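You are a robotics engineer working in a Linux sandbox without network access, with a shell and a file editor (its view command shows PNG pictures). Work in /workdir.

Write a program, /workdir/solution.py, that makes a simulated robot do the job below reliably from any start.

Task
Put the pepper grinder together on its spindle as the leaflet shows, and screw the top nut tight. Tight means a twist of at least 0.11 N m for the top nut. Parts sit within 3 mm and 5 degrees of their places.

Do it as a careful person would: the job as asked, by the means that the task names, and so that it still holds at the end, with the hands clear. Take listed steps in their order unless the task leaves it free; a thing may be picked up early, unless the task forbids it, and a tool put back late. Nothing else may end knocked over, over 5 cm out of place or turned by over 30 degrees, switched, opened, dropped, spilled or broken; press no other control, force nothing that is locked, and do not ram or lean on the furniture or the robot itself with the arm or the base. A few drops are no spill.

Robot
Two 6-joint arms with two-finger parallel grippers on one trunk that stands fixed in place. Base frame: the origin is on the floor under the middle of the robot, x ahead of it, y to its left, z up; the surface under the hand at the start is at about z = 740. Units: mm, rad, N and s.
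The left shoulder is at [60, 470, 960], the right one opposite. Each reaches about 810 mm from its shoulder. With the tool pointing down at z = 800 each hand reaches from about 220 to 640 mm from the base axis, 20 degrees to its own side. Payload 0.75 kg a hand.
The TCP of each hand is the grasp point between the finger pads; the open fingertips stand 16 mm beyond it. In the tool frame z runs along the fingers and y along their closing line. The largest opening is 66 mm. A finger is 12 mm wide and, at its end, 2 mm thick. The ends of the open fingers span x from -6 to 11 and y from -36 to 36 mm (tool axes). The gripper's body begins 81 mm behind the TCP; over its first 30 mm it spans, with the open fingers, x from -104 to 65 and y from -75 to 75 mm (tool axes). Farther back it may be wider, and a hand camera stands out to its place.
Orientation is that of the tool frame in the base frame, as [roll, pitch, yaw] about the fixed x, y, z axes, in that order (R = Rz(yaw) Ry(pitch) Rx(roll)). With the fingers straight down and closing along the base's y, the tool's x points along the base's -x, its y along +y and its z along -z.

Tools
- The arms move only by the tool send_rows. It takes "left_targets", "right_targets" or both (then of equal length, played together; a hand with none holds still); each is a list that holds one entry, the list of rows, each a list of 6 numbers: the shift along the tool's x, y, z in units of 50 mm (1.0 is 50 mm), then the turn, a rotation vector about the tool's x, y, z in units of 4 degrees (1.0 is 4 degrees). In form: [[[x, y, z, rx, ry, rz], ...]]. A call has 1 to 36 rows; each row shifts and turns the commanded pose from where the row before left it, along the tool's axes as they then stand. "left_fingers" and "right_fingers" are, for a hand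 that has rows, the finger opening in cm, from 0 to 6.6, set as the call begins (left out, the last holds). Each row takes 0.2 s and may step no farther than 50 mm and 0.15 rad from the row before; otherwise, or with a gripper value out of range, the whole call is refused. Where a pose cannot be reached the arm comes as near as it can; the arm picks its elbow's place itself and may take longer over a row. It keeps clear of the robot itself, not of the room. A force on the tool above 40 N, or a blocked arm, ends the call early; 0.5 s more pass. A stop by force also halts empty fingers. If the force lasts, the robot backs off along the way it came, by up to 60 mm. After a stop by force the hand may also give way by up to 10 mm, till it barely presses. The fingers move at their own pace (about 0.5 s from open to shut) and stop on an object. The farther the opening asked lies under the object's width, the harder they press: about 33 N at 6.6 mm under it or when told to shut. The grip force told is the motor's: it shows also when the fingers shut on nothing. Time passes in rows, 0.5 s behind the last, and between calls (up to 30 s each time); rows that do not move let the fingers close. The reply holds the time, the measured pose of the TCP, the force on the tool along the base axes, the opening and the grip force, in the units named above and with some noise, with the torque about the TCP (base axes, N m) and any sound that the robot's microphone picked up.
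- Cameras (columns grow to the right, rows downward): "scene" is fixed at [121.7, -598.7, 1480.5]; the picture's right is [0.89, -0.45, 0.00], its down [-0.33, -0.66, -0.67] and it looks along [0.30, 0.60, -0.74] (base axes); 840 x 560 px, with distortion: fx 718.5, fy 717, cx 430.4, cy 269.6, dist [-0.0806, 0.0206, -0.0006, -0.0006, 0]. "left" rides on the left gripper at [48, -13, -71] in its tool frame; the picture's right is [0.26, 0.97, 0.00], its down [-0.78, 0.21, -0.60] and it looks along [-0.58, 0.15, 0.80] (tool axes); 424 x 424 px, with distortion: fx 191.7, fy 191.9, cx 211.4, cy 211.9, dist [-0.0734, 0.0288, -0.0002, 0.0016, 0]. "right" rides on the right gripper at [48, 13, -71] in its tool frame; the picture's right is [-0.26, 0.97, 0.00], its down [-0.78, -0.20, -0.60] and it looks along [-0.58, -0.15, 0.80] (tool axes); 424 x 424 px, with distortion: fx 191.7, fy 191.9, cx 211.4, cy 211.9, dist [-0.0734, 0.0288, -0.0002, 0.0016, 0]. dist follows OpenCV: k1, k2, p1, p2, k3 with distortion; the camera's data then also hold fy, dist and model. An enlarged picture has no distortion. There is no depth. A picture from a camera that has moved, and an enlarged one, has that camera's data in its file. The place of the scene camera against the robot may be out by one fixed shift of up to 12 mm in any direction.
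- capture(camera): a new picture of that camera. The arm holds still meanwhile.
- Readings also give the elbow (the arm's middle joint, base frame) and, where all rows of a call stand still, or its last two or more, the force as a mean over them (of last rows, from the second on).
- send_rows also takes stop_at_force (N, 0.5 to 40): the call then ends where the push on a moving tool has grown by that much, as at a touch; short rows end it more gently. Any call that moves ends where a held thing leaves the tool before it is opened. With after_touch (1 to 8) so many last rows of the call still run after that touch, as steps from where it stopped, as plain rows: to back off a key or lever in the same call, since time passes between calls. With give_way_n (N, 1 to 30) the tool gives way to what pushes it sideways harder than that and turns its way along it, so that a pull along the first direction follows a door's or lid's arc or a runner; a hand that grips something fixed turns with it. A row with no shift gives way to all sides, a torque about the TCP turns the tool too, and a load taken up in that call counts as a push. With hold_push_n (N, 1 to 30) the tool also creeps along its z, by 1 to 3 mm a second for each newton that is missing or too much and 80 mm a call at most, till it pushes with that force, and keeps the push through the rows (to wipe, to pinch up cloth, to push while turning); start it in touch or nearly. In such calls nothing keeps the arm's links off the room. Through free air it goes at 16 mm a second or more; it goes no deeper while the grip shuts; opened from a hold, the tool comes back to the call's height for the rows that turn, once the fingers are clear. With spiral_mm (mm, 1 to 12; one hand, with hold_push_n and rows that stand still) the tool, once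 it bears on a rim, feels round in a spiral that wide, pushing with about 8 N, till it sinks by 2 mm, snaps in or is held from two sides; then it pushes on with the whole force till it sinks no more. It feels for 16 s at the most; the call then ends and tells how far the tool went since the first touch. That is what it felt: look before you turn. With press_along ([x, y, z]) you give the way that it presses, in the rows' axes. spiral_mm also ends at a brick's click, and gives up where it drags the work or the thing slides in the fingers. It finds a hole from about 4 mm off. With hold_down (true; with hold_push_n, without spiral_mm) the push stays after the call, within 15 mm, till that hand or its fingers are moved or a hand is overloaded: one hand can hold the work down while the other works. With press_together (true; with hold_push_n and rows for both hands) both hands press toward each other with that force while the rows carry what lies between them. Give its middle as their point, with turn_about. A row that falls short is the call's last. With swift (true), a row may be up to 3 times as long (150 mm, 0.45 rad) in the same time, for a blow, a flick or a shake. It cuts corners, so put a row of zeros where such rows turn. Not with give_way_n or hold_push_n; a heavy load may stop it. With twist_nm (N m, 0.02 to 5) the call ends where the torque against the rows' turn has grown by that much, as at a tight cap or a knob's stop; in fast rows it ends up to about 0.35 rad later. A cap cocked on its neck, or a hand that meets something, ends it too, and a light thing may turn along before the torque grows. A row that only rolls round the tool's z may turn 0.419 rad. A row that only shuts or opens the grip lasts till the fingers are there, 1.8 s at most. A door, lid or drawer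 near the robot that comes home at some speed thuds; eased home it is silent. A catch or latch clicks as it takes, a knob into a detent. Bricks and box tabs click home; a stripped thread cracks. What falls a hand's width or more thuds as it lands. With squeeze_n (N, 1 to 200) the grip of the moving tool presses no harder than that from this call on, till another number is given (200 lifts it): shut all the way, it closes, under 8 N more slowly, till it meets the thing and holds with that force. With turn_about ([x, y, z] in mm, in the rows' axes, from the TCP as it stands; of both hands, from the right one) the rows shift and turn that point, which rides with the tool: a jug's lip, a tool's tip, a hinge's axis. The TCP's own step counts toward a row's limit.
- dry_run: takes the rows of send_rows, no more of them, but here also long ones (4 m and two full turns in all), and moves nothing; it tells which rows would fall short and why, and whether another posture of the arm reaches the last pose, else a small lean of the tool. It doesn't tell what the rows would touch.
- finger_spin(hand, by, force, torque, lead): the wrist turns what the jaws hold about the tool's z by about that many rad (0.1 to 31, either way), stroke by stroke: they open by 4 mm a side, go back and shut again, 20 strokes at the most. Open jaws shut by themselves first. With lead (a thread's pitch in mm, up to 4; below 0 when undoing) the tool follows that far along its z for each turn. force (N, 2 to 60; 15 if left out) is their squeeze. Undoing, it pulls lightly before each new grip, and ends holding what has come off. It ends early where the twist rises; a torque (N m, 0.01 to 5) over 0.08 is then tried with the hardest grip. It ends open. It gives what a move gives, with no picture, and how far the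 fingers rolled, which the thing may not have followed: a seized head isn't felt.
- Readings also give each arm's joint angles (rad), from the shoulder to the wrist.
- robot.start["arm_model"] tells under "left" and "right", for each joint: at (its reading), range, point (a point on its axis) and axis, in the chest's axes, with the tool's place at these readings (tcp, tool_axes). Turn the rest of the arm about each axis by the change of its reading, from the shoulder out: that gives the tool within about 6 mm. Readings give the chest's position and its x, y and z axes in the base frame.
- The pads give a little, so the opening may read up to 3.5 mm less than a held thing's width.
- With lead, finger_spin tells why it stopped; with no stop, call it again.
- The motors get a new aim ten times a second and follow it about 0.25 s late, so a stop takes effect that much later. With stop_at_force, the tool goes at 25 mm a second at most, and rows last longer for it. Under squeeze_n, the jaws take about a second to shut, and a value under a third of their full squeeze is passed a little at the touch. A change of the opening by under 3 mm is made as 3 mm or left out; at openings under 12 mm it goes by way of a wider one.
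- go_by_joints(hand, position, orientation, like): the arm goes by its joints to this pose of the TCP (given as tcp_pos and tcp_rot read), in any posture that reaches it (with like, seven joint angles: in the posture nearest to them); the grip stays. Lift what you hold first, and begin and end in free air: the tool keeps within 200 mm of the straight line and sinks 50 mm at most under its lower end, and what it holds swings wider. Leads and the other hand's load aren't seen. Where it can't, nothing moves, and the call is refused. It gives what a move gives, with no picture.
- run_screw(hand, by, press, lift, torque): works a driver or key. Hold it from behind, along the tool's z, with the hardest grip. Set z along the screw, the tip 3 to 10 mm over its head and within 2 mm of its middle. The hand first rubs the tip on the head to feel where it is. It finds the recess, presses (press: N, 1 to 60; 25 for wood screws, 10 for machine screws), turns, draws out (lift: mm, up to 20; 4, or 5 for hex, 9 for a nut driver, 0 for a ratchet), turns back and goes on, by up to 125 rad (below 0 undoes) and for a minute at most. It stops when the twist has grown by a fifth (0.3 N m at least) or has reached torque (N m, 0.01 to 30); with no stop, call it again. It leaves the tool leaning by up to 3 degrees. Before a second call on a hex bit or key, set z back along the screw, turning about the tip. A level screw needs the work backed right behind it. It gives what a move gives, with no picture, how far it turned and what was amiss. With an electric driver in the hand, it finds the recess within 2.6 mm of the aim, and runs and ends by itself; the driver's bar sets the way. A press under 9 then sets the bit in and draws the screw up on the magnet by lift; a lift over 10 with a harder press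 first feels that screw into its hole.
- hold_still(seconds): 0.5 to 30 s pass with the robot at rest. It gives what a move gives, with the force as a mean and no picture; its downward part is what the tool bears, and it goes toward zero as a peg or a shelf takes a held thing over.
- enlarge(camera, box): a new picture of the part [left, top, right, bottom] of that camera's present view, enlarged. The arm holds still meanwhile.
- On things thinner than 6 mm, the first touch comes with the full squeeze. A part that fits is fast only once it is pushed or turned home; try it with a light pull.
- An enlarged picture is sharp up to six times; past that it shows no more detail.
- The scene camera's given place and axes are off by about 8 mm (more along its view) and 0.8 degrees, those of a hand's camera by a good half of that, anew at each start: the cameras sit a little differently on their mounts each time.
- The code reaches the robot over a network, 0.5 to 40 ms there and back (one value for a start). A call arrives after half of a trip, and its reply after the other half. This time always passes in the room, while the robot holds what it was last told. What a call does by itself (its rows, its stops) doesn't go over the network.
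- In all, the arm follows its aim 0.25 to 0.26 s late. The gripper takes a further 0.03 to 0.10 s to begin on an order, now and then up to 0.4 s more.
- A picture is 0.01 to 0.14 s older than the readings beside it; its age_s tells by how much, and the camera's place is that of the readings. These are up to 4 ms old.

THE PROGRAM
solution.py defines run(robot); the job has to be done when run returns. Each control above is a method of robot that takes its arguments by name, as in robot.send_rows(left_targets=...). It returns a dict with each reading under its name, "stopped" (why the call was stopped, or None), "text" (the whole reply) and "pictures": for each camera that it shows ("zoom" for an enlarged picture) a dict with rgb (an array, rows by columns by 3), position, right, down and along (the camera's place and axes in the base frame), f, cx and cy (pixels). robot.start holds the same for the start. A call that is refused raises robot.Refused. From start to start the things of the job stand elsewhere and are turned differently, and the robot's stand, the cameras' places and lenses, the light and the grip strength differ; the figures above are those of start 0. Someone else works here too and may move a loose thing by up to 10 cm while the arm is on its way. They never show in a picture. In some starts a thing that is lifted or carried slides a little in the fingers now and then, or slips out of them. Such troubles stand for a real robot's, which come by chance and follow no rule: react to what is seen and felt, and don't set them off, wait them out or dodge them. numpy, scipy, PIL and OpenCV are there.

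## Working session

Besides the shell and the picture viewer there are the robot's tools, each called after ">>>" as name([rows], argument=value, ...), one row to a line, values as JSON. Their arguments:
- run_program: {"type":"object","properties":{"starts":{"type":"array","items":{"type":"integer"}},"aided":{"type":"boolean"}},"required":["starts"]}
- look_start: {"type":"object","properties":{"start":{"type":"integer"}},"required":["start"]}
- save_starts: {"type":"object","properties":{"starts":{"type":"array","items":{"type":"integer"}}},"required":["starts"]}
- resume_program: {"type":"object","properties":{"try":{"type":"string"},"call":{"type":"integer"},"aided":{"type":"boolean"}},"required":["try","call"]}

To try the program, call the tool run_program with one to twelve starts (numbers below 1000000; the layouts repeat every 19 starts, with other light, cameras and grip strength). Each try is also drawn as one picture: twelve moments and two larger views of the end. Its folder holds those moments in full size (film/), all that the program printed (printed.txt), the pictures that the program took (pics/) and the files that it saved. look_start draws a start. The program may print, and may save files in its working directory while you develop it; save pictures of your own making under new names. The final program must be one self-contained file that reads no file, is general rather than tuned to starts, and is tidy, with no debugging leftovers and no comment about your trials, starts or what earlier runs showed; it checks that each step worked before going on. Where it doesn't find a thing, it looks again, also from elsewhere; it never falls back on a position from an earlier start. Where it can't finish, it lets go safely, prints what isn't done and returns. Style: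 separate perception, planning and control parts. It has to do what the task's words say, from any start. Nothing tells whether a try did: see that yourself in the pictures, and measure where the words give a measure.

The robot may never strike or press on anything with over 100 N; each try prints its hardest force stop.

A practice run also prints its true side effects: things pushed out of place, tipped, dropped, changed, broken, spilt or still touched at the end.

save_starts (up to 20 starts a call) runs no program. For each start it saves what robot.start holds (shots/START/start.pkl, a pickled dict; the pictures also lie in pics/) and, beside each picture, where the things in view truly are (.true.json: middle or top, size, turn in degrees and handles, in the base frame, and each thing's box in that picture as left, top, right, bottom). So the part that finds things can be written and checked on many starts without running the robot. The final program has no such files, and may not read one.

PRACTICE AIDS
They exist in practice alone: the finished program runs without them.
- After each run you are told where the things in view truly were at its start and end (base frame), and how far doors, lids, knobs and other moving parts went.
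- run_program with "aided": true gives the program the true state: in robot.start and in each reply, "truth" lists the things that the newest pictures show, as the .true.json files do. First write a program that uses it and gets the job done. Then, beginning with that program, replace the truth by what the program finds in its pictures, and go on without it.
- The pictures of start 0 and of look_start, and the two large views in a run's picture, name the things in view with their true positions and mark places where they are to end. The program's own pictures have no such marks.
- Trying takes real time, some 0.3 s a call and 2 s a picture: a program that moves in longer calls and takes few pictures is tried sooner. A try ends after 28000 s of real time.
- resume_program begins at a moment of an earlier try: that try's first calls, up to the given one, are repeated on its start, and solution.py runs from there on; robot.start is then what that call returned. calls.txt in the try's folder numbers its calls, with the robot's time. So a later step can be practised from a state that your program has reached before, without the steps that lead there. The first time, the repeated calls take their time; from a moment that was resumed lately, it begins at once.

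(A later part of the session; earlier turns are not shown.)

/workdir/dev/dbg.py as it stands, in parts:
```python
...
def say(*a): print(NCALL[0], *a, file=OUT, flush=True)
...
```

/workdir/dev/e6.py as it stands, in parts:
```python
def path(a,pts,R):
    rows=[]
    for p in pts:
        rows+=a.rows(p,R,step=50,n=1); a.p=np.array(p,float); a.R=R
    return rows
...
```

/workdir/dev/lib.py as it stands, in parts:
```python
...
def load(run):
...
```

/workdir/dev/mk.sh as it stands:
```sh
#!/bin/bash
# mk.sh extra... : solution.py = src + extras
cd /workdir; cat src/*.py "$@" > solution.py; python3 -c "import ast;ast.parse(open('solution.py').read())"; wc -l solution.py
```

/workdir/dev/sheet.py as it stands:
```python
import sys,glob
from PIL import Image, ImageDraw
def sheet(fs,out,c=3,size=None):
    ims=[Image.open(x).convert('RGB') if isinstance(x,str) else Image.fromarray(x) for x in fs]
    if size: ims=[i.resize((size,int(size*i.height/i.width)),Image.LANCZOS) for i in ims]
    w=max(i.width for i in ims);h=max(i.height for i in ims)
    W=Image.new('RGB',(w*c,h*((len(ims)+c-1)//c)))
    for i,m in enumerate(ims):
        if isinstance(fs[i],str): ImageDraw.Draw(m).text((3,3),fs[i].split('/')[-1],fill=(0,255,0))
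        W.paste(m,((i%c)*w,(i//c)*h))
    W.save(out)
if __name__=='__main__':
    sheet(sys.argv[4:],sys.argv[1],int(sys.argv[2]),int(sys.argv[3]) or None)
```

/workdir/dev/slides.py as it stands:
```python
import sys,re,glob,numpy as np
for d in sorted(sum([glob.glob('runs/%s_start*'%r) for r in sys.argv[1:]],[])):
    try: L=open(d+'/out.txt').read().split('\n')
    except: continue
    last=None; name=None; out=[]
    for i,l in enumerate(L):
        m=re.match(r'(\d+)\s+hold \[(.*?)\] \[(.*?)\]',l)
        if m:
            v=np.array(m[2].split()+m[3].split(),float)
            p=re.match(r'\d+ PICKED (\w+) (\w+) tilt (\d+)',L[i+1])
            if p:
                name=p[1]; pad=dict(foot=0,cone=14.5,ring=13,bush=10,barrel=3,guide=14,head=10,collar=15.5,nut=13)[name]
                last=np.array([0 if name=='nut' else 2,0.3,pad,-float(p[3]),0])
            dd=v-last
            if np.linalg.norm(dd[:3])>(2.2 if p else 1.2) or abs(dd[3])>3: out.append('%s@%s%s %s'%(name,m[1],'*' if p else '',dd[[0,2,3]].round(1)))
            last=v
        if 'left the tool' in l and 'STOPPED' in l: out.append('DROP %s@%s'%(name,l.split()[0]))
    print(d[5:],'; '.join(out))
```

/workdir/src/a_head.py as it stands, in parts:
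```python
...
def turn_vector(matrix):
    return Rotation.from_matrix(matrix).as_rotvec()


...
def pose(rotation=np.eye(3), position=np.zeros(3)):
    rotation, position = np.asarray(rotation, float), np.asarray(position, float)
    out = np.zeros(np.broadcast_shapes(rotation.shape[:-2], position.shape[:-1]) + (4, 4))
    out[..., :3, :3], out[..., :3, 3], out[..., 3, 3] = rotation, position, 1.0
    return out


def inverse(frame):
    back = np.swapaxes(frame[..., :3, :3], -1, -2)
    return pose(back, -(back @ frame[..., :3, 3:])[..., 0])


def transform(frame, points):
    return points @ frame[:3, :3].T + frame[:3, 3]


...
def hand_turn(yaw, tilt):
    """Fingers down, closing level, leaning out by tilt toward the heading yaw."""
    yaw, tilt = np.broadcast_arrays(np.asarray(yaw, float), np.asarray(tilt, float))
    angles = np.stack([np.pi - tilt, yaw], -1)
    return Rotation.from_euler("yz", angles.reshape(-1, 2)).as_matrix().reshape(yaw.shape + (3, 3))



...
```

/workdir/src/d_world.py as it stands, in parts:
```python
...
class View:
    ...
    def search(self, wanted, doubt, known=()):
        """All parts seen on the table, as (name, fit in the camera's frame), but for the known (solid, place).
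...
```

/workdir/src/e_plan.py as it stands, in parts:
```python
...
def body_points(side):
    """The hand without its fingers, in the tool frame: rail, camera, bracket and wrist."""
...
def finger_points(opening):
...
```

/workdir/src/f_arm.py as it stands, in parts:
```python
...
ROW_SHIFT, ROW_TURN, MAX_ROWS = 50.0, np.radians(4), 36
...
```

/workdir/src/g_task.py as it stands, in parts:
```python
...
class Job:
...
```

```bash
cd /workdir; dmesg 2>/dev/null | tail -5; python3 - <<'E'
import pickle,cv2,numpy as np
D=pickle.load(open('runs/025_start14/log.pkl','rb'))
for i in (196,199,200,208,209,212):
    e=D['log'][i-1]; print(i,e['name'],[k for k in e['r']],'\n',e['r']['text'][:900],'\n')
D=pickle.load(open('runs/025_start9/log.pkl','rb'))
e=D['log'][303]; print(e['name']); p=list(e['r']['pictures'].values())[0]
cv2.imwrite('view/a.png',cv2.resize(cv2.imdecode(p['rgb'],1)[...,::-1],None,fx=1.5,fy=1.5))
e=D['log'][304]; print(e['name'], cv2.imdecode(list(e['r']['pictures'].values())[0]['rgb'],1).shape)
E
```

```text
196 send_rows ['stopped', 'text', 'time_s', 'left_tcp_pos', 'left_tcp_rot', 'left_contact_force', 'left_torque', 'left_opening', 'left_finger_force', 'left_joint angles', 'left_elbow', 'right_tcp_pos', 'right_tcp_rot', 'right_contact_force', 'right_torque', 'right_opening', 'right_finger_force', 'right_joint angles', 'right_elbow', "right joints allow a turn about the tool's z of", 'chest position', 'chest axes', 'truth', 'pictures'] 
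 time_s: 317.1
left_tcp_pos: [275.3, 449.2, 1048.8]
left_tcp_rot: [-3.11, -0.021, 3.14]
left_contact_force: [-0.4, -1.0, -3.7]
left_torque: [0.11, -0.22, 0.02]
left_opening: 42.7
left_finger_force: 0.1
left_joint angles: [0.066, -0.461, 0.0, 2.053, 0.033, 1.567, 0.065]
left_elbow: [-20.2, 475.1, 1255.0]
right_tcp_pos: [276.5, -18.6, 808.2]
right_tcp_rot: [3.102, 0.62, -2.967]
right_contact_force: [-1.6, -11.0, 3.4]
right_torque: [0.22, 0.2, 0.07]
right_opening: 57.1
right_finger_force: 0.1
right_joint angles: [1.33, 0.593, 0.0, 1.73, -0.899, 0.717, 1.81]
right_elbow: [112.1, -259.0, 1175.0]
right joints allow a turn about the tool's z of: [1.047, -0.873]
chest position: [-0.1, 0.1, 960.0]
chest axes: [[1.0, 0.0, 0.0], [0.0, 1.0, 0.0], [0.0, 0.0, 1.0]] 

199 send_rows ['stopped', 'text', 'time_s', 'left_tcp_pos', 'left_tcp_rot', 'left_contact_force', 'left_torque', 'left_opening', 'left_finger_force', 'left_joint angles', 'left_elbow', 'right_tcp_pos', 'right_tcp_rot', 'right_contact_force', 'right_torque', 'right_opening', 'right_finger_force', 'right_joint angles', 'right_elbow', 'right hand out of reach, approached as far as the arm can', "right joints allow a turn about the tool's z of", 'chest position', 'chest axes', 'truth', 'pictures'] 
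 time_s: 318.8
left_tcp_pos: [275.4, 449.2, 1049.1]
left_tcp_rot: [-3.11, -0.019, 3.14]
left_contact_force: [-0.1, -1.3, -4.5]
left_torque: [0.11, -0.21, 0.01]
left_opening: 42.7
left_finger_force: 0.0
left_joint angles: [0.066, -0.461, 0.0, 2.053, 0.033, 1.567, 0.065]
left_elbow: [-20.2, 475.1, 1255.0]
right_tcp_pos: [277.3, -18.7, 800.9]
right_tcp_rot: [3.108, 0.621, -2.969]
right_contact_force: [-3.1, -10.2, 4.9]
right_torque: [-0.26, -0.03, -0.3]
right_opening: 57.1
right_finger_force: 0.1
right_joint angles: [1.33, 0.611, 0.0, 1.726, -0.911, 0.716, 1.829]
right_elbow: [113.0, -255.1, 1172.0]
right hand out of reach, approached as far as the arm can: row 2 (row 2: the arm would meet the robot's body; short by 10.0 mm and 0.0 rad)
right joints allow a turn about the tool's z of: [0.873, -0.698]
chest position: [-0.1, 0.1, 960.0]
chest axes: [[1.0, 0.0, 0.0], [0.0, 1.0, 0.0], [0.0, 0.0, 

200 send_rows ['stopped', 'text', 'time_s', 'left_tcp_pos', 'left_tcp_rot', 'left_contact_force', 'left_torque', 'left_opening', 'left_finger_force', 'left_joint angles', 'left_elbow', 'right_tcp_pos', 'right_tcp_rot', 'right_contact_force', 'right_torque', 'right_opening', 'right_finger_force', 'right_joint angles', 'right_elbow', 'right hand out of reach, approached as far as the arm can', "right joints allow a turn about the tool's z of", 'chest position', 'chest axes', 'truth', 'pictures'] 
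 time_s: 319.6
left_tcp_pos: [275.5, 449.2, 1049.2]
left_tcp_rot: [-3.11, -0.019, 3.14]
left_contact_force: [-0.2, -0.3, -4.1]
left_torque: [0.07, -0.19, 0.0]
left_opening: 42.7
left_finger_force: 0.1
left_joint angles: [0.066, -0.461, 0.0, 2.053, 0.033, 1.569, 0.065]
left_elbow: [-20.2, 475.1, 1255.0]
right_tcp_pos: [277.3, -18.5, 801.0]
right_tcp_rot: [3.107, 0.621, -2.969]
right_contact_force: [-2.1, -9.0, 4.2]
right_torque: [-0.21, -0.02, -0.3]
right_opening: 57.1
right_finger_force: 0.1
right_joint angles: [1.33, 0.611, 0.0, 1.726, -0.911, 0.716, 1.829]
right_elbow: [112.9, -255.0, 1171.2]
right hand out of reach, approached as far as the arm can: row 1 (row 1: the arm would meet the robot's body; short by 26.0 mm and 0.017 rad)
right joints allow a turn about the tool's z of: [0.873, -0.698]
chest position: [-0.1, 0.1, 960.0]
chest axes: [[1.0, 0.0, 0.0], [0.0, 1.0, 0.0], [0.0, 0.0, 

208 send_rows ['stopped', 'text', 'time_s', 'left_tcp_pos', 'left_tcp_rot', 'left_contact_force', 'left_torque', 'left_opening', 'left_finger_force', 'left_joint angles', 'left_elbow', 'right_tcp_pos', 'right_tcp_rot', 'right_contact_force', 'right_torque', 'right_opening', 'right_finger_force', 'right_joint angles', 'right_elbow', "right joints allow a turn about the tool's z of", 'chest position', 'chest axes', 'truth', 'pictures'] 
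 time_s: 326.9
left_tcp_pos: [275.8, 449.2, 1050.3]
left_tcp_rot: [-3.11, -0.018, 3.14]
left_contact_force: [0.6, -0.2, -1.5]
left_torque: [0.07, -0.13, 0.01]
left_opening: 42.7
left_finger_force: 0.0
left_joint angles: [0.066, -0.461, 0.0, 2.049, 0.033, 1.569, 0.065]
left_elbow: [-20.2, 475.1, 1255.0]
right_tcp_pos: [277.9, -8.8, 810.1]
right_tcp_rot: [3.109, 0.637, -2.955]
right_contact_force: [0.0, -2.8, -3.7]
right_torque: [0.26, 0.17, 0.14]
right_opening: 57.1
right_finger_force: 0.0
right_joint angles: [1.337, 0.613, 0.0, 1.689, -0.904, 0.737, 1.799]
right_elbow: [111.0, -255.1, 1171.0]
right joints allow a turn about the tool's z of: [1.222, -1.571]
chest position: [-0.1, 0.1, 960.0]
chest axes: [[1.0, 0.0, 0.0], [0.0, 1.0, 0.0], [0.0, 0.0, 1.0]] 

209 send_rows ['stopped', 'text', 'time_s', 'left_tcp_pos', 'left_tcp_rot', 'left_contact_force', 'left_mean force', 'left_torque', 'left_opening', 'left_finger_force', 'left_joint angles', 'left_elbow', 'right_tcp_pos', 'right_tcp_rot', 'right_contact_force', 'right_mean force', 'right_torque', 'right_opening', 'right_finger_force', 'right_joint angles', 'right_elbow', "right joints allow a turn about the tool's z of", 'chest position', 'chest axes', 'truth', 'pictures'] 
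 time_s: 329.4
left_tcp_pos: [275.9, 449.2, 1050.5]
left_tcp_rot: [-3.11, -0.018, 3.142]
left_contact_force: [1.1, -0.7, -0.4]
left_mean force: [0.6, -0.49, -1.64]
left_torque: [0.09, -0.08, 0.04]
left_opening: 42.7
left_finger_force: 0.1
left_joint angles: [0.066, -0.461, 0.0, 2.049, 0.033, 1.569, 0.065]
left_elbow: [-20.2, 475.1, 1255.0]
right_tcp_pos: [281.5, 30.8, 1075.4]
right_tcp_rot: [3.086, 0.832, -3.011]
right_contact_force: [0.2, -6.0, -6.5]
right_mean force: [0.12, -3.19, -5.47]
right_torque: [0.28, 0.13, 0.24]
right_opening: 57.1
right_finger_force: 0.1
right_joint angles: [1.408, 0.419, 0.0, 1.152, -0.798, 1.3, 1.367]
right_elbow: [87.9, -296.0, 1209.9]
right joints allow a turn about the tool's z of: [1.571, -4.363]
chest position: [-0.1, 0.1, 960.0]
chest axes: [[1.0, 0.0, 0.0], [0.0, 1.0, 0.0], [0.0, 0.0, 1.0]] 

212 send_rows ['stopped', 'text', 'time_s', 'left_tcp_pos', 'left_tcp_rot', 'left_contact_force', 'left_torque', 'left_opening', 'left_finger_force', 'left_joint angles', 'left_elbow', 'right_tcp_pos', 'right_tcp_rot', 'right_contact_force', 'right_torque', 'right_opening', 'right_finger_force', 'right_joint angles', 'right_elbow', 'right hand out of reach, approached as far as the arm can', "right joints allow a turn about the tool's z of", 'chest position', 'chest axes', 'truth', 'pictures'] 
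 time_s: 332.4
left_tcp_pos: [275.9, 449.2, 1050.7]
left_tcp_rot: [-3.108, -0.016, 3.142]
left_contact_force: [-0.4, -1.9, -1.7]
left_torque: [0.05, -0.09, -0.02]
left_opening: 42.7
left_finger_force: 0.0
left_joint angles: [0.066, -0.461, 0.0, 2.049, 0.033, 1.569, 0.065]
left_elbow: [-20.2, 475.1, 1255.0]
right_tcp_pos: [256.9, 37.2, 1221.4]
right_tcp_rot: [3.056, 0.932, -3.011]
right_contact_force: [0.0, -7.7, -3.1]
right_torque: [0.27, -0.02, 0.3]
right_opening: 66.0
right_finger_force: 0.2
right_joint angles: [1.484, 0.663, 0.0, 0.262, -0.881, 1.724, 0.935]
right_elbow: [79.8, -239.1, 1160.0]
right hand out of reach, approached as far as the arm can: row 4 (row 4: the arm is stretched; short by 34.0 mm and 0.017 rad)
right joints allow a turn about the tool's z of: [2.094, -4.014]
chest position: [-0.1, 0.1, 960.0]
chest axes: [[1.0, 0.0, 0.0], [0.0, 1.0, 0.0], [0.0, 0.0, 1.0]] 

capture
enlarge (424, 424, 3)
```

View /workdir/view/a.png

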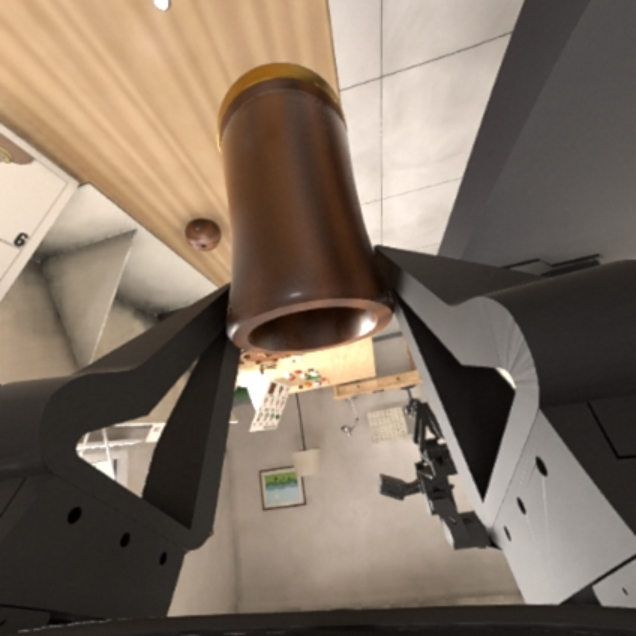

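```bash
cd /workdir; python3 - <<'E'
import pickle,glob
for f in sorted(glob.glob('runs/02[0-5]_*/log.pkl')):
    D=pickle.load(open(f,'rb')); out=[]
    for i,e in enumerate(D['log']):
        for k,v in e['r'].items():
            if 'out of reach' in k: out.append((i+1,e['tag'],v))
    keys=set(k.replace('left','').replace('right','') for e in D['log'] for k in e['r'])
    print(f,len(out),out[:2])
print(keys)
E
cat > dev/x8.py <<'E'
def experiment(robot):
    j = Job(robot); res = []
    for side in ('right',):
        a = j.arms[side]
        def probe(tools):
            cs = np.array([a.command, *tools]); steps = inverse(cs[:-1]) @ cs[1:]
            rows = np.c_[steps[:, :3, 3] / ROW_SHIFT, turn_vector(steps[:, :3, :3]) / ROW_TURN].tolist()
            return robot._r.dry_run(**{side + '_targets': [rows]})
        for y in (-400, -250, -100, 0):
            for tilt, yaw in ((0, 0), (20, 0), (35, 0), (35, 45), (35, 90), (0, 90), (0, 170), (35, -45), (75, 60)):
                for z in (750, 800, 860, 920):
                    R = hand_turn(np.radians(yaw), np.radians(tilt))
                    tools = [pose(R, [x, y, z]) for x in np.arange(380, 110, -8)]
                    r = probe(tools)
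                    if not res: say({k: v for k, v in r.items() if k not in ('truth',)})
                    res.append((side, y, tilt, yaw, z, r['text']))
    pickle.dump(res, open('probe.pkl', 'wb'))
E
dev/mk.sh dev/dbg.py dev/x8.py
```

```text
runs/020_start0/log.pkl 0 []
runs/020_start1/log.pkl 0 []
runs/020_start11/log.pkl 0 []
runs/020_start3/log.pkl 0 []
runs/020_start4/log.pkl 0 []
runs/021_start0/log.pkl 0 []
runs/021_start1/log.pkl 0 []
runs/021_start11/log.pkl 0 []
runs/021_start3/log.pkl 0 []
runs/022_start1/log.pkl 0 []
runs/023_start3/log.pkl 0 []
runs/024_start0/log.pkl 0 []
runs/024_start1/log.pkl 0 []
runs/024_start11/log.pkl 0 []
runs/024_start4/log.pkl 0 []
runs/025_start14/log.pkl 27 [(199, 'take', "row 2 (row 2: the arm would meet the robot's body; short by 10.0 mm and 0.0 rad)"), (200, 'settle', "row 1 (row 1: the arm would meet the robot's body; short by 26.0 mm and 0.017 rad)")]
runs/025_start7/log.pkl 0 []
runs/025_start9/log.pkl 0 []
{'5.66 times; it has an f, cx and cy of its own', '_joint angles', '6.00 times; it has an f, cx and cy of its own', '4.64 times; it has an f, cx and cy of its own', '5.67 times; it has an f, cx and cy of its own', '5.68 times; it has an f, cx and cy of its own', '5.55 times; it has an f, cx and cy of its own', '_finger_force', '5.77 times; it has an f, cx and cy of its own', '4.63 times; it has an f, cx and cy of its own', " joints allow a turn about the tool's z of", '4.24 times; it has an f, cx and cy of its own', '1.91 times; it has an f, cx and cy of its own', '5.64 times; it has an f, cx and cy of its own', '_tcp_rot', '_mean force', '4.15 times; it has an f, cx and cy of its own', '1.88 times; it has an f, cx and cy of its own', '5.90 times; it has an f, cx and cy of its own', '5.98 times; it has an f, cx and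 cy of its own', '5.60 times; it has an f, cx and cy of its own', '4.67 times; it has an f, cx and cy of its own', '5.87 times; it has an f, cx and cy of its own', 'chest position', '5.85 times; it has an f, cx and cy of its own', '5.92 times; it has an f, cx and cy of its own', '5.71 times; it has an f, cx and cy of its own', '5.79 times; it has an f, cx and cy of its own', '5.70 times; it has an f, cx and cy of its own', 'chest axes', '4.52 times; it has an f, cx and cy of its own', '5.52 times; it has an f, cx and cy of its own', '4.66 times; it has an f, cx and cy of its own', '5.76 times; it has an f, cx and cy of its own', '5.27 times; it has an f, cx and cy of its own', '5.61 times; it has an f, cx and cy of its own', '6.01 times; it has an f, cx and cy of its own', '5.72 times; it has an f, cx and cy of its own', '5.73 times; it has an f, cx and cy of its own', '5.18 times; it has an f, cx and cy of its own', '_tcp_pos', '5.97 times; it has an f, cx and cy of its own', 'pictures', '5.57 times; it has an f, cx and cy of its own', '5.82 times; it has an f, cx and cy of its own', '5.65 times; it has an f, cx and cy of its own', '4.93 times; it has an f, cx and cy of its own', '4.40 times; it has an f, cx and cy of its own', '5.08 times; it has an f, cx and cy of its own', '4.49 times; it has an f, cx and cy of its own', '5.99 times; it has an f, cx and cy of its own', '5.94 times; it has an f, cx and cy of its own', '4.71 times; it has an f, cx and cy of its own', '_opening', '5.75 times; it has an f, cx and cy of its own', 'stopped', '_torque', 'time_s', '5.83 times; it has an f, cx and cy of its own', '4.86 times; it has an f, cx and cy of its own', '5.69 times; it has an f, cx and cy of its own', '5.58 times; it has an f, cx and cy of its own', 'truth', '5.74 times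; it has an f, cx and cy of its own', '_contact_force', '5.59 times; it has an f, cx and cy of its own', '5.96 times; it has an f, cx and cy of its own', '_elbow', '4.74 times; it has an f, cx and cy of its own', '5.88 times; it has an f, cx and cy of its own', '5.56 times; it has an f, cx and cy of its own', '5.28 times; it has an f, cx and cy of its own', '5.62 times; it has an f, cx and cy of its own', '5.89 times; it has an f, cx and cy of its own', 'text', '4.65 times; it has an f, cx and cy of its own', '6.02 times; it has an f, cx and cy of its own', 'taken', '5.81 times; it has an f, cx and cy of its own', '5.95 times; it has an f, cx and cy of its own', '5.53 times; it has an f, cx and cy of its own', '2.22 times; it has an f, cx and cy of its own'}
1810 solution.py
```

>>> run_program(starts=[14], aided=true)

```text
start 14: the program ran to its end; ended at 1 s after 144 calls; force stops 0; side effects: none; picture: runs/026_start14/film.png
truly, at the start (base frame, mm): pepper grinder foot middle [463.0, 100.0, 823.0], turned 67.0 degrees; cone burr middle [470.0, 367.0, 749.0], turned 43.0 degrees; ring burr middle [290.0, -25.0, 748.0], turned -84.0 degrees; spindle bush middle [278.0, 182.0, 752.0], turned -63.0 degrees; pepper grinder barrel middle [429.0, 291.0, 787.0], turned 97.0 degrees; spindle guide middle [423.0, -53.0, 747.0], turned 159.0 degrees; pepper grinder head middle [337.0, 120.0, 756.0], turned -110.0 degrees; brass collar middle [321.0, -178.0, 744.0], turned -96.0 degrees; top nut middle [271.0, 80.0, 750.0], turned -159.0 degrees; leaflet middle [624.0, -15.0, 873.0], turned -90.0 degrees; leaflet middle [616.0, 410.0, 873.0], turned 90.0 degrees
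truly, at the end (base frame, mm): pepper grinder foot middle [463.0, 100.0, 823.0], turned 67.0 degrees; cone burr middle [470.0, 367.0, 749.0], turned 43.0 degrees; ring burr middle [290.0, -25.0, 748.0], turned -84.0 degrees; spindle bush middle [278.0, 182.0, 752.0], turned -63.0 degrees; pepper grinder barrel middle [429.0, 291.0, 787.0], turned 97.0 degrees; spindle guide middle [423.0, -53.0, 747.0], turned 159.0 degrees; pepper grinder head middle [337.0, 120.0, 756.0], turned -110.0 degrees; brass collar middle [321.0, -178.0, 744.0], turned -96.0 degrees; top nut middle [271.0, 80.0, 750.0], turned -159.0 degrees; leaflet middle [624.0, -15.0, 873.0], turned -90.0 degrees; leaflet middle [616.0, 410.0, 873.0], turned 90.0 degrees
```

```bash
cd /workdir; head -c 1500 runs/026_start14/out.txt; python3 - <<'E'
import pickle
R=pickle.load(open('runs/026_start14/probe.pkl','rb'))
for r in R[72:80]: print(r[:5], r[5][:420].replace('\n',' | '))
E
```

```text
0 {'stopped': None, 'text': "right hand would fall short: row 19, 20, 21, 22, 23, 24, 25, 26, 27, 28, 29, 30, 31, 32, 33, 34 (row 19: the arm would meet the robot's body; short by 3.0 mm and 0.0 rad; no clear posture reaches the last pose from here)", 'right hand would fall short': "row 19, 20, 21, 22, 23, 24, 25, 26, 27, 28, 29, 30, 31, 32, 33, 34 (row 19: the arm would meet the robot's body; short by 3.0 mm and 0.0 rad; no clear posture reaches the last pose from here)", 'pictures': {}}
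('right', -100, 0, 0, 750) right hand would fall short: row 20, 21, 22, 23, 24, 25, 26, 27, 28, 29, 30, 31, 32, 33, 34 (row 20: the arm would meet the robot's body; short by 8.0 mm and 0.0 rad; no clear posture reaches the last pose from here)
('right', -100, 0, 0, 800) right hand would fall short: row 25, 26, 27, 28, 29, 30, 31, 32, 33, 34 (row 25: the arm would meet the robot's body; short by 5.0 mm and 0.0 rad; no clear posture reaches the last pose from here)
('right', -100, 0, 0, 860) every row is in reach
('right', -100, 0, 0, 920) every row is in reach
('right', -100, 20, 0, 750) right hand would fall short: row 16, 17, 18, 19, 20, 21, 22, 23, 24, 25, 26, 27, 28, 29, 30, 31, 32, 33, 34 (row 16: the arm would meet the robot's body; short by 4.0 mm and 0.0 rad; no clear posture reaches the last pose from here)
('right', -100, 20, 0, 800) right hand would fall short: row 24, 25, 26, 27, 28, 29, 30, 31, 32, 33, 34 (row 24: the arm would meet the robot's body; short by 11.0 mm and 0.0 rad; no clear posture reaches the last pose from here)
('right', -100, 20, 0, 860) every row is in reach
('right', -100, 20, 0, 920) every row is in reach
```

```bash
cd /workdir; cat dev/lib.py; cat > dev/body.py <<'E'
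import pickle,re,sys
sys.path.insert(0,'dev')
from lib import *
R=pickle.load(open('runs/026_start14/probe.pkl','rb'))
xs=np.arange(380,110,-8)
body=np.vstack([body_points('right'),finger_points(66)])
for side,y,tilt,yaw,z,t in R:
    m=re.search(r"\(row (\d+): (.*?); short by ([\d.]+)",t)
    if m:
        x=xs[int(m[1])-1]+float(m[3])
        P=transform(pose(hand_turn(np.radians(yaw),np.radians(tilt)),[x,y,z]),body)
        print(y,tilt,yaw,z,'row',m[1],m[2][-12:],'x %.0f'%x,'minx below',[ '%.0f'%P[P[:,2]<h,0].min(initial=999) for h in (760,780,800,820,840,860,880)])
E
python3 dev/body.py
```

```text
import pickle,sys,glob,os,time
sys.path.insert(0,'/workdir/dev')
from sheet import sheet
def load_src(g,*names):
    for f in sorted(glob.glob('/workdir/src/*.py')):
        if not names or os.path.basename(f)[0] in names: exec(compile(open(f).read(),f,'exec'),g)
import numpy as np, cv2
np.set_printoptions(precision=2,suppress=True,linewidth=200)
NAMES={'pepper grinder foot':'foot','cone burr':'cone','ring burr':'ring','spindle bush':'bush','pepper grinder barrel':'barrel','spindle guide':'guide','pepper grinder head':'head','brass collar':'collar','top nut':'nut'}
def load(run):
    D=pickle.load(open(f'/workdir/runs/{run}/log.pkl','rb')); last=D['start']; pics=[]
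    for i,l in enumerate(D['log']):
        if 'time_s' in l['r']: last=l['r']
        for c,p in l['r']['pictures'].items():
            p=dict(p); p['rgb']=cv2.imdecode(p['rgb'],cv2.IMREAD_UNCHANGED)
            pics.append(dict(i=i,side=l['kw'].get('camera'),zoom=c=='zoom',p=p,tag=l['tag'],r=last,truth={NAMES[t['name']]:t for t in l['r'].get('truth',[]) or [] if t['name'] in NAMES}))
    return D,picsTraceback (most recent call last):
  File "/workdir/dev/body.py", line 6, in <module>
    body=np.vstack([body_points('right'),finger_points(66)])
                    ^^^^^^^^^^^
NameError: name 'body_points' is not defined
```

```bash
cd /workdir; sed -i 's/^from lib import \*/from lib import *\nload_src(globals())/' dev/body.py; python3 dev/body.py
```

```text
-400 0 0 750 row 19 robot's body x 239 minx below ['226', '221', '217', '173', '173', '173', '173']
-400 0 0 800 row 25 robot's body x 197 minx below ['999', '999', '186', '182', '177', '173', '131']
-400 0 0 860 row 27 robot's body x 180 minx below ['999', '999', '999', '999', '999', '169', '165']
-400 0 0 920 row 30 robot's body x 157 minx below ['999', '999', '999', '999', '999', '999', '999']
-400 20 0 750 row 16 robot's body x 264 minx below ['246', '235', '176', '171', '171', '171', '171']
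-400 20 0 800 row 21 robot's body x 229 minx below ['999', '227', '216', '205', '194', '138', '136']
-400 20 0 860 row 25 robot's body x 197 minx below ['999', '999', '999', '999', '195', '184', '173']
-400 20 0 920 row 28 robot's body x 168 minx below ['999', '999', '999', '999', '999', '999', '999']
-400 35 0 750 row 4 he shoulder) x 365 minx below ['338', '267', '258', '258', '258', '254', '234']
-400 35 0 800 row 15 robot's body x 276 minx below ['999', '279', '264', '183', '169', '169', '169']
-400 35 0 860 row 21 robot's body x 224 minx below ['999', '999', '999', '999', '227', '212', '131']
-400 35 0 920 row 25 robot's body x 191 minx below ['999', '999', '999', '999', '999', '999', '999']
-400 35 45 750 row 10 he shoulder) x 317 minx below ['262', '231', '224', '218', '211', '211', '200']
-400 35 45 800 row 17 robot's body x 258 minx below ['999', '235', '219', '175', '165', '163', '152']
-400 35 45 860 row 20 robot's body x 240 minx below ['999', '999', '999', '999', '217', '201', '157']
-400 35 45 920 row 25 robot's body x 194 minx below ['999', '999', '999', '999', '999', '999', '999']
-400 35 90 750 row 18 robot's body x 251 minx below ['200', '188', '188', '176', '176', '176', '176']
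-400 35 90 800 row 19 robot's body x 243 minx below ['999', '207', '199', '188', '180', '168', '168']
-400 35 90 860 row 22 robot's body x 222 minx below ['999', '999', '999', '999', '186', '178', '167']
-400 35 90 920 row 28 robot's body x 174 minx below ['999', '999', '999', '999', '999', '999', '999']
-400 0 90 750 row 18 robot's body x 251 minx below ['207', '200', '192', '188', '176', '176', '176']
-400 0 90 800 row 20 robot's body x 233 minx below ['999', '999', '193', '185', '178', '170', '170']
-400 0 90 860 row 23 robot's body x 208 minx below ['999', '999', '999', '999', '999', '168', '160']
-400 0 90 920 row 28 robot's body x 171 minx below ['999', '999', '999', '999', '999', '999', '999']
-400 0 170 750 row 16 robot's body x 265 minx below ['244', '234', '224', '220', '217', '155', '155']
-400 0 170 800 row 19 robot's body x 241 minx below ['999', '999', '225', '215', '205', '196', '196']
-400 0 170 860 row 26 robot's body x 189 minx below ['999', '999', '999', '999', '999', '173', '163']
-400 0 170 920 row 30 robot's body x 158 minx below ['999', '999', '999', '999', '999', '999', '999']
-400 35 -45 750 row 15 robot's body x 277 minx below ['222', '198', '190', '178', '171', '171', '160']
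-400 35 -45 800 row 17 robot's body x 255 minx below ['999', '232', '216', '191', '172', '160', '149']
-400 35 -45 860 row 21 robot's body x 227 minx below ['999', '999', '999', '999', '204', '188', '163']
-400 35 -45 920 row 28 robot's body x 172 minx below ['999', '999', '999', '999', '999', '999', '999']
-400 75 60 750 row 1 this posture x 603 minx below ['491', '457', '457', '457', '457', '457', '457']
-400 75 60 800 row 1 this posture x 580 minx below ['510', '506', '483', '451', '434', '434', '434']
-400 75 60 860 row 9 he shoulder) x 325 minx below ['999', '999', '999', '255', '251', '228', '196']
-400 75 60 920 row 19 robot's body x 241 minx below ['999', '999', '999', '999', '999', '999', '171']
-250 0 0 750 row 20 robot's body x 237 minx below ['224', '219', '215', '171', '171', '171', '171']
-250 0 0 800 row 25 robot's body x 194 minx below ['999', '999', '183', '179', '174', '170', '128']
-250 20 0 750 row 16 robot's body x 263 minx below ['245', '234', '175', '170', '170', '170', '170']
-250 20 0 800 row 23 robot's body x 213 minx below ['999', '211', '200', '189', '178', '122', '120']
-250 35 0 750 row 15 robot's body x 276 minx below ['249', '178', '169', '169', '169', '165', '145']
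-250 35 0 800 row 15 robot's body x 275 minx below ['999', '278', '263', '182', '168', '168', '168']
-250 35 45 750 row 1 this posture x 439 minx below ['384', '353', '346', '340', '333', '333', '322']
-250 35 45 800 row 1 this posture x 412 minx below ['999', '389', '373', '329', '319', '317', '306']
-250 35 45 860 row 14 this posture x 280 minx below ['999', '999', '999', '999', '257', '241', '197']
-250 35 90 750 row 18 robot's body x 251 minx below ['200', '188', '188', '176', '176', '176', '176']
-250 35 90 800 row 20 robot's body x 236 minx below ['999', '200', '192', '181', '173', '161', '161']
-250 0 90 750 row 18 robot's body x 251 minx below ['207', '200', '192', '188', '176', '176', '176']
-250 0 90 800 row 21 robot's body x 231 minx below ['999', '999', '191', '183', '176', '168', '168']
-250 0 170 750 row 23 robot's body x 213 minx below ['192', '182', '172', '168', '165', '103', '103']
-250 0 170 800 row 24 robot's body x 205 minx below ['999', '999', '189', '179', '169', '160', '160']
-250 35 -45 750 row 15 robot's body x 276 minx below ['221', '197', '189', '177', '170', '170', '159']
-250 35 -45 800 row 18 robot's body x 254 minx below ['999', '231', '215', '190', '171', '159', '148']
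-250 75 60 750 row 1 this posture x 530 minx below ['418', '384', '384', '384', '384', '384', '384']
-250 75 60 800 row 1 this posture x 505 minx below ['435', '431', '408', '376', '359', '359', '359']
-250 75 60 860 row 1 this posture x 479 minx below ['999', '999', '999', '409', '405', '382', '350']
-250 75 60 920 row 1 this posture x 463 minx below ['999', '999', '999', '999', '999', '999', '393']
-100 0 0 750 row 20 robot's body x 236 minx below ['223', '218', '214', '170', '170', '170', '170']
-100 0 0 800 row 25 robot's body x 193 minx below ['999', '999', '182', '178', '173', '169', '127']
-100 20 0 750 row 16 robot's body x 264 minx below ['246', '235', '176', '171', '171', '171', '171']
-100 20 0 800 row 24 robot's body x 207 minx below ['999', '205', '194', '183', '172', '116', '114']
-100 35 0 750 row 15 robot's body x 276 minx below ['249', '178', '169', '169', '169', '165', '145']
-100 35 0 800 row 16 robot's body x 267 minx below ['999', '270', '255', '174', '160', '160', '160']
-100 35 45 750 row 1 this posture x 396 minx below ['341', '310', '303', '297', '290', '290', '279']
-100 35 45 800 row 18 robot's body x 254 minx below ['999', '231', '215', '171', '161', '159', '148']
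-100 35 90 750 row 18 robot's body x 251 minx below ['200', '188', '188', '176', '176', '176', '176']
-100 35 90 800 row 20 robot's body x 236 minx below ['999', '200', '192', '181', '173', '161', '161']
-100 0 90 750 row 18 robot's body x 251 minx below ['207', '200', '192', '188', '176', '176', '176']
-100 0 90 800 row 21 robot's body x 230 minx below ['999', '999', '190', '182', '175', '167', '167']
-100 0 170 750 row 23 robot's body x 213 minx below ['192', '182', '172', '168', '165', '103', '103']
-100 0 170 800 row 24 robot's body x 203 minx below ['999', '999', '187', '177', '167', '158', '158']
-100 35 -45 750 row 15 robot's body x 275 minx below ['220', '196', '188', '176', '169', '169', '158']
-100 35 -45 800 row 18 robot's body x 254 minx below ['999', '231', '215', '190', '171', '159', '148']
-100 75 60 750 row 1 this posture x 478 minx below ['366', '332', '332', '332', '332', '332', '332']
-100 75 60 800 row 1 this posture x 452 minx below ['382', '378', '355', '323', '306', '306', '306']
-100 75 60 860 row 1 this posture x 425 minx below ['999', '999', '999', '355', '351', '328', '296']
-100 75 60 920 row 1 this posture x 406 minx below ['999', '999', '999', '999', '999', '999', '336']
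0 0 0 750 row 20 robot's body x 234 minx below ['221', '216', '212', '168', '168', '168', '168']
0 0 0 800 row 25 robot's body x 193 minx below ['999', '999', '182', '178', '173', '169', '127']
0 20 0 750 row 16 robot's body x 264 minx below ['246', '235', '176', '171', '171', '171', '171']
0 20 0 800 row 24 robot's body x 205 minx below ['999', '203', '192', '181', '170', '114', '112']
0 35 0 750 row 15 robot's body x 276 minx below ['249', '178', '169', '169', '169', '165', '145']
0 35 0 800 row 17 robot's body x 262 minx below ['999', '265', '250', '169', '155', '155', '155']
0 35 45 750 row 15 robot's body x 276 minx below ['221', '190', '183', '177', '170', '170', '159']
0 35 45 800 row 18 robot's body x 253 minx below ['999', '230', '214', '170', '160', '158', '147']
0 35 90 750 row 18 robot's body x 251 minx below ['200', '188', '188', '176', '176', '176', '176']
0 35 90 800 row 20 robot's body x 236 minx below ['999', '200', '192', '181', '173', '161', '161']
0 0 90 750 row 18 robot's body x 251 minx below ['207', '200', '192', '188', '176', '176', '176']
0 0 90 800 row 21 robot's body x 229 minx below ['999', '999', '189', '181', '174', '166', '166']
0 0 170 750 row 23 robot's body x 213 minx below ['192', '182', '172', '168', '165', '103', '103']
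0 0 170 800 row 24 robot's body x 202 minx below ['999', '999', '186', '176', '166', '157', '157']
0 35 -45 750 row 1 he shoulder) x 390 minx below ['335', '311', '303', '291', '284', '284', '273']
0 35 -45 800 row 18 robot's body x 253 minx below ['999', '230', '214', '189', '170', '158', '147']
0 35 -45 920 row 1 is stretched x 384 minx below ['999', '999', '999', '999', '999', '999', '999']
0 75 60 750 row 1 he shoulder) x 440 minx below ['328', '294', '294', '294', '294', '294', '294']
0 75 60 800 row 1 he shoulder) x 421 minx below ['351', '347', '324', '292', '275', '275', '275']
0 75 60 860 row 1 he shoulder) x 401 minx below ['999', '999', '999', '331', '327', '304', '272']
0 75 60 920 row 1 he shoulder) x 390 minx below ['999', '999', '999', '999', '999', '999', '320']
```

```bash
cd /workdir; cat dev/replay.py; cat dev/t_plan.py; python3 - <<'E'
import sys; sys.path.insert(0,'dev')
from lib import *
D,pics=load('025_start9')
ims=[p['p']['rgb'][...,::-1] for p in pics if p['i']>306 and not p['zoom']]
print([ (p['i']+1,p['zoom']) for p in pics if p['i']>306])
ims+= [0*ims[0]]*(12-len(ims))
cv2.imwrite('view/a.png',cv2.resize(np.vstack([np.hstack(ims[k:k+4]) for k in (0,4,8)]),None,fx=.8,fy=.8,interpolation=cv2.INTER_AREA))
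E
```

```text
import sys; sys.path.insert(0,'/workdir/dev')
from lib import *
load_src(globals())
class Fake:
    def __init__(s,p): s.p=p
    def capture(s,camera): return dict(pictures={camera:s.p['p']})
class RView(View):
    def __init__(s,p,zs,model,opening=66):
        View.__init__(s,Fake(p),p['side'],model,opening); s.zs=[Picture(z['p']) for z in zs]; s.rec=p
    def zoom(s,points):
        best=max(s.zs+[s.wide],key=lambda z:z.focal[0]*z.shows(z.project(points)).mean()**6)
        return best
def views(run,tag=None):
    D,P=load(run); M={s:ArmModel(D['start'],s) for s in SIDES}; V=[]
    for i,p in enumerate(P):
        if p['zoom'] or (tag and not p['tag'].startswith(tag)): continue
        zs=[]
        for z in P[i+1:]:
            if not z['zoom']: break
            zs.append(z)
        V.append(RView(p,zs,M[p['side']],p['r'][p['side']+'_opening']))
    T={NAMES[t['name']]:np.array(t['centre']) for t in D['start']['truth'] if t['name'] in NAMES}
    for p in P:
        for n,t in p['truth'].items(): T.setdefault(n,np.array(t['centre']))
    return D,M,V,T
def draw(pic,solid,place,hidden=lambda p:np.zeros(len(p),bool),im=None,col=(0,255,0),k=1):
    if im is None: im=cv2.resize(pic.rgb.astype(np.uint8),None,fx=k,fy=k,interpolation=cv2.INTER_CUBIC)
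    for u,v in (outline(pic,solid,place,hidden).pixels+.5)*k-.5: cv2.circle(im,(int(u*16),int(v*16)),12,col,-1,cv2.LINE_AA,4)
    return im
exec(open('/workdir/dev/replay.py').read())
L=pickle.load(open('/workdir/dev/layouts.pkl','rb')); start=pickle.load(open('/workdir/shots/0/start.pkl','rb'))
def desc(g):
    t=g.tool; return '%s%d/%d(%.1f)'%(g.side[0],round(np.degrees(np.arccos(min(1,-t[2,2])))),round(np.degrees(np.arctan2(-t[0,1],t[1,1]))),g.cost)
for s in map(int,sys.argv[1:]):
    T,wall=L[s]; t0=time.time(); W=World(start); W.places={n:standing(p) for n,p in T.items()}; W.wall=wall-4
    c=np.vstack([transform(p,so.shell()) for so,p in W.bodies()])[:,:2]; W.area=np.array([c.min(0),c.max(0)]); P=Planner(W)
    out=[f'{s}: wall {wall:.0f} foot {T["foot"]}']; mv=P.work_spot()
    if mv: out.append(f'->{mv[0][:2,3].round()} {desc(mv[1])}'); W.places['foot']=mv[0]
    out.append('T[%s %s]'%tuple(map(desc,P.tightening(W.places['foot']))))
    for n in list(PARTS)[1:]:
        if n not in W.places: continue
        g=P.next_grasp(n,W.places[n])
        if np.isinf(g.cost):
            try: sp,g=P.relay(n); out.append(f'RELAY {T[n]} {desc(g)}'); g=P.next_grasp(n,sp)
            except Failure as e: out.append(f'FAIL {n} {T[n]}'); del W.places[n]; continue
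        out.append(n[:2]+':'+desc(g)); del W.places[n]; W.stack.append(n)
    print(*out,'%.0fs'%(time.time()-t0))
[(308, False), (311, False), (314, False), (317, False), (318, True), (321, False), (324, False), (327, False), (330, False), (333, False), (336, False), (339, False)]
```

View /workdir/view/a.png

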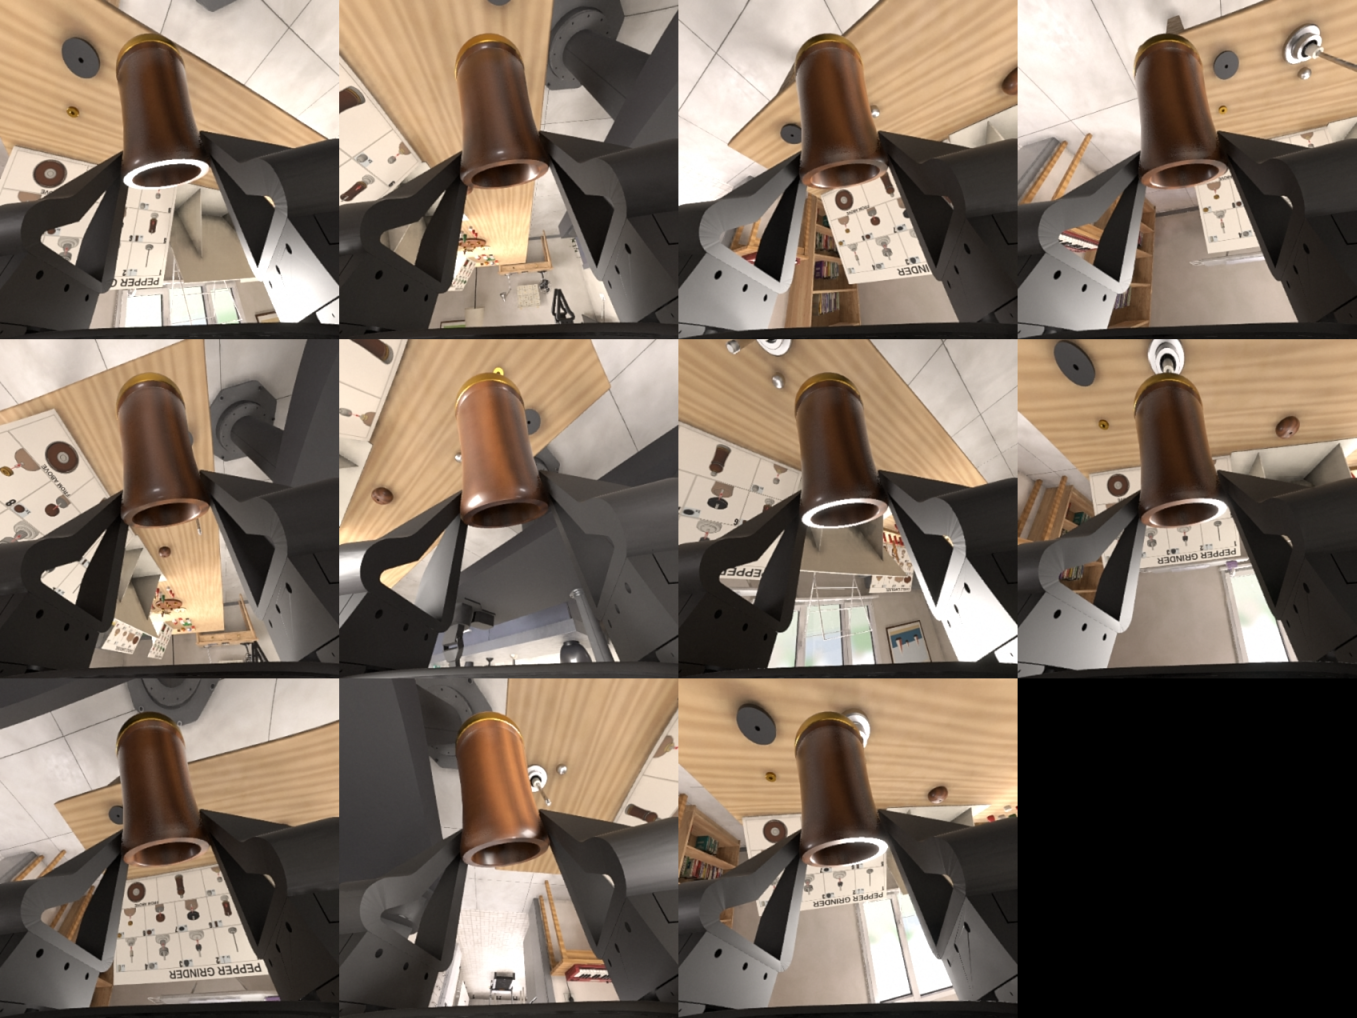

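```bash
cd /workdir; grep -B12 -A3 "left the tool" runs/018_start11/out.txt | cut -c1-200 | head -30; awk '$1>=472 && $1<=490' runs/024_start11/out.txt | cut -c1-180; python3 dev/slides.py 025; grep -h "check_seat" runs/025_start{7,9,14}/out.txt | cut -c1-120;  grep "PRINT\|STOPPED\|FOUND\|GAP\|STROKE\|heard\|ENTER.*False" runs/025_start7/out.txt | cut -c1-170
```

```text
502    R t=498.1 [339.2, 7.2, 920.1] q5 -2.60 F [-10.8, 19.4, -1.3] T [-0.31, -0.18, 0.04] op 19.1 27.2  
503 open {'left_fingers': 3.6}
503    R t=499.2 [339.7, 7.4, 920.2] q5 -2.60 F [-3.7, 7.5, -1.9] T [0.07, 0.12, 0.06] op 36.0 0.1  
504 roll -5.20 {}
504    R t=502.4 [340.4, 4.9, 924.0] q5 2.58 F [-4.1, 6.3, 1.0] T [0.08, 0.11, 0.01] op 36.0 0.0  
505 shut {'left_fingers': 0}
505    R t=503.5 [340.8, 3.6, 924.4] q5 2.60 F [7.1, -14.5, 8.9] T [0.21, 0.11, 0.06] op 19.1 26.6  
506 press {}
506    R t=504.4 [340.8, 3.7, 924.4] q5 2.60 F [7.6, -13.2, 7.0] T [0.23, 0.06, 0.06] op 19.1 27.4  
507 press {}
507    R t=505.4 [340.9, 3.5, 924.4] q5 2.60 F [7.1, -14.9, 10.1] T [0.28, 0.09, 0.03] op 19.1 27.5  
507    pressed 2.033333333333333
508    STOPPED send_rows stopped in row 14 (left hand): the held thing left the tool; the commanded pose is now the measured one
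508 roll 5.20 {'twist_nm': 0.2}
508    R t=510.1 [345.7, 8.2, 924.0] q5 -1.12 F [-6.0, 10.7, -3.0] T [-0.12, -0.04, -0.01] op 0.0 21.1 stopped in row 14 (left hand): the held thing left the tool; the commanded pose is now the measur
509         TRUE ('foot', 341, -5, 824, 'yaw', -147, 2) ('barrel', 342, -4, 802, 'yaw', -49, 2) ('nut', 341, -7, 908, 'yaw', 5, 2)
509 SNAP seated
472     locate check_seat collar 0.64 [339.04   2.96 891.78] d [ 0.28 -0.17 -1.22] tilt 0.2
472 SEAT collar ([338.0, 8.0, 893.0], 0) ([338.0, 8.0, 823.0], 0)
472 SNAP nut
473       l go rows 13 [465.29  88.66 811.14] miss [ 3.76 -0.27  3.14] [ 0.3 -0.1 -0.1] F [-1.  0.  3.] op 39.7
475     locate look_at nut 0.27 [462.    88.27 747.7 ] d [ 0.48 -0.66 -2.3 ] tilt 0.1
475 PRINT top nut: it is not where it was
476       l find rows 6 [464.9   90.79 942.  ] miss [ -0.39   2.13 -18.  ] [ 1.2  1.3 -0.2] F [-2.  3. -5.] op 39.7
477       l go rows 5 [418.84 127.47 952.9 ] miss [ 3.28 -0.03 -7.1 ] [ 1.2  0.9 -0.1] F [ 11. -11.   0.] op 65.8
480       l find rows 1 [418.75 127.68 953.02] miss [ 3.19  0.19 -6.98] [ 1.1  0.8 -0.1] F [ 11. -12.   2.] op 65.8
481       l go rows 11 [406.87  69.52 960.68] miss [1.73 1.11 0.68] [ 0.6  0.3 -0.4] F [-9. 15. -4.] op 65.8
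483 FOUND nut [461.96  88.78 740.  ] [0. 0. 1.] ([461.0, 93.0, 750.0], 0)
484       l go rows 14 [460.98  88.83 809.76] miss [-0.99  0.05  1.76] [0.4 0.2 0.1] F [-10.  11.   2.] op 40.9
486     locate look_at nut 0.48 [462.11  88.19 749.5 ] d [ 0.15 -0.6  -0.5 ] tilt 0.1
487       l take rows 4 [464.65  86.92 771.07] miss [ 2.53 -1.27  2.57] [-0.2 -0.  -0.3] F [-2.  1.  4.] op 40.9
488       l settle rows 5 [463.69  88.83 760.83] miss [1.58 0.64 0.32] [-0.1 -0.4  0. ] F [ 2. -2.  5.] op 40.9
489       l settle rows 5 [460.97  89.96 758.82] miss [-1.14  1.78 -1.68] [0.2 0.4 0.1] F [-4.  3.  3.] op 40.9
490       l settle rows 5 [460.47  90.36 758.82] miss [-1.64  2.17 -1.68] [0.2 0.4 0.1] F [-6.  6.  4.] op 40.9
025_start10 
025_start12 
025_start13 
025_start14 cone@159* [-2.3  2.   0.2]; cone@162 [ 0.3  0.8 -5.3]
025_start15 
025_start2 
025_start3 
025_start5 
025_start6 
025_start7 ring@220 [-1.   0.9 -0. ]
025_start8 
025_start9 
193     locate check_seat cone 0.86 [319.62  38.47 767.89] d [-0.77  0.52 -0.11] tilt 0.1
243     locate check_seat ring 0.85 [318.51  38.68 766.49] d [-1.01  1.07 -0.51] tilt 0.1
284     locate check_seat bush 0.82 [320.43  37.74 790.25] d [ 0.08 -0.61  1.25] tilt 0.2
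331     locate check_seat barrel 0.75 [320.38  37.92 801.45] d [-0.07  0.02 -0.05] tilt 0.1
375     locate check_seat guide 0.85 [320.39  38.23 850.36] d [ 0.06 -0.47  0.86] tilt 0.1
422     locate check_seat head 0.65 [320.05  38.71 873.31] d [-0.33  0.6   0.31] tilt 0.0
461     locate check_seat collar 0.72 [319.75  38.03 892.66] d [-0.62 -0.27 -0.34] tilt 0.1
201     locate check_seat cone 0.77 [ 397.53 -100.59  767.84] d [ 0.8  -2.05 -0.16] tilt 0.3
250     locate check_seat ring 0.78 [ 397.8  -101.61  766.65] d [-1.32  0.89 -0.35] tilt 0.3
293     locate check_seat bush 0.83 [396.91 -99.98 789.69] d [ 0.05 -0.92  0.69] tilt 0.3
194     locate check_seat cone 0.77 [363.74  23.92 768.42] d [0.25 2.23 0.42] tilt 0.1
379 PRINT head: it is not where it was
383 FOUND head [348.73 313.23 740.  ] [0. 0. 1.] ([340.0, 316.0, 756.0], 0)
497   STROKE (6.0, True) False
504   GAP 4.5 rel 233.0
515   GAP 4.6 rel 233.0
523   STROKE (np.float64(4.584979006438971), False) False
529   GAP 3.7 rel 297.0
537   STROKE (np.float64(3.671835578466812), False) False
543   GAP 2.8 rel 1.0
553   STROKE (np.float64(2.7814278129557124), np.False_) False
559   GAP 2.2 rel 64.0
567   STROKE (np.float64(2.159562646991162), np.False_) False
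573   GAP 1.0 rel 126.0
596   STROKE (np.float64(0.9987654098275698), np.False_) False
602   GAP 0.4 rel 192.0
624   STROKE (np.float64(0.3848410020495976), np.False_) False
630   GAP -0.5 rel 256.0
652   STROKE (np.float64(-0.45037151878625536), np.False_) True
658   GAP -1.0 rel 357.0
661 PRINT DONE
```

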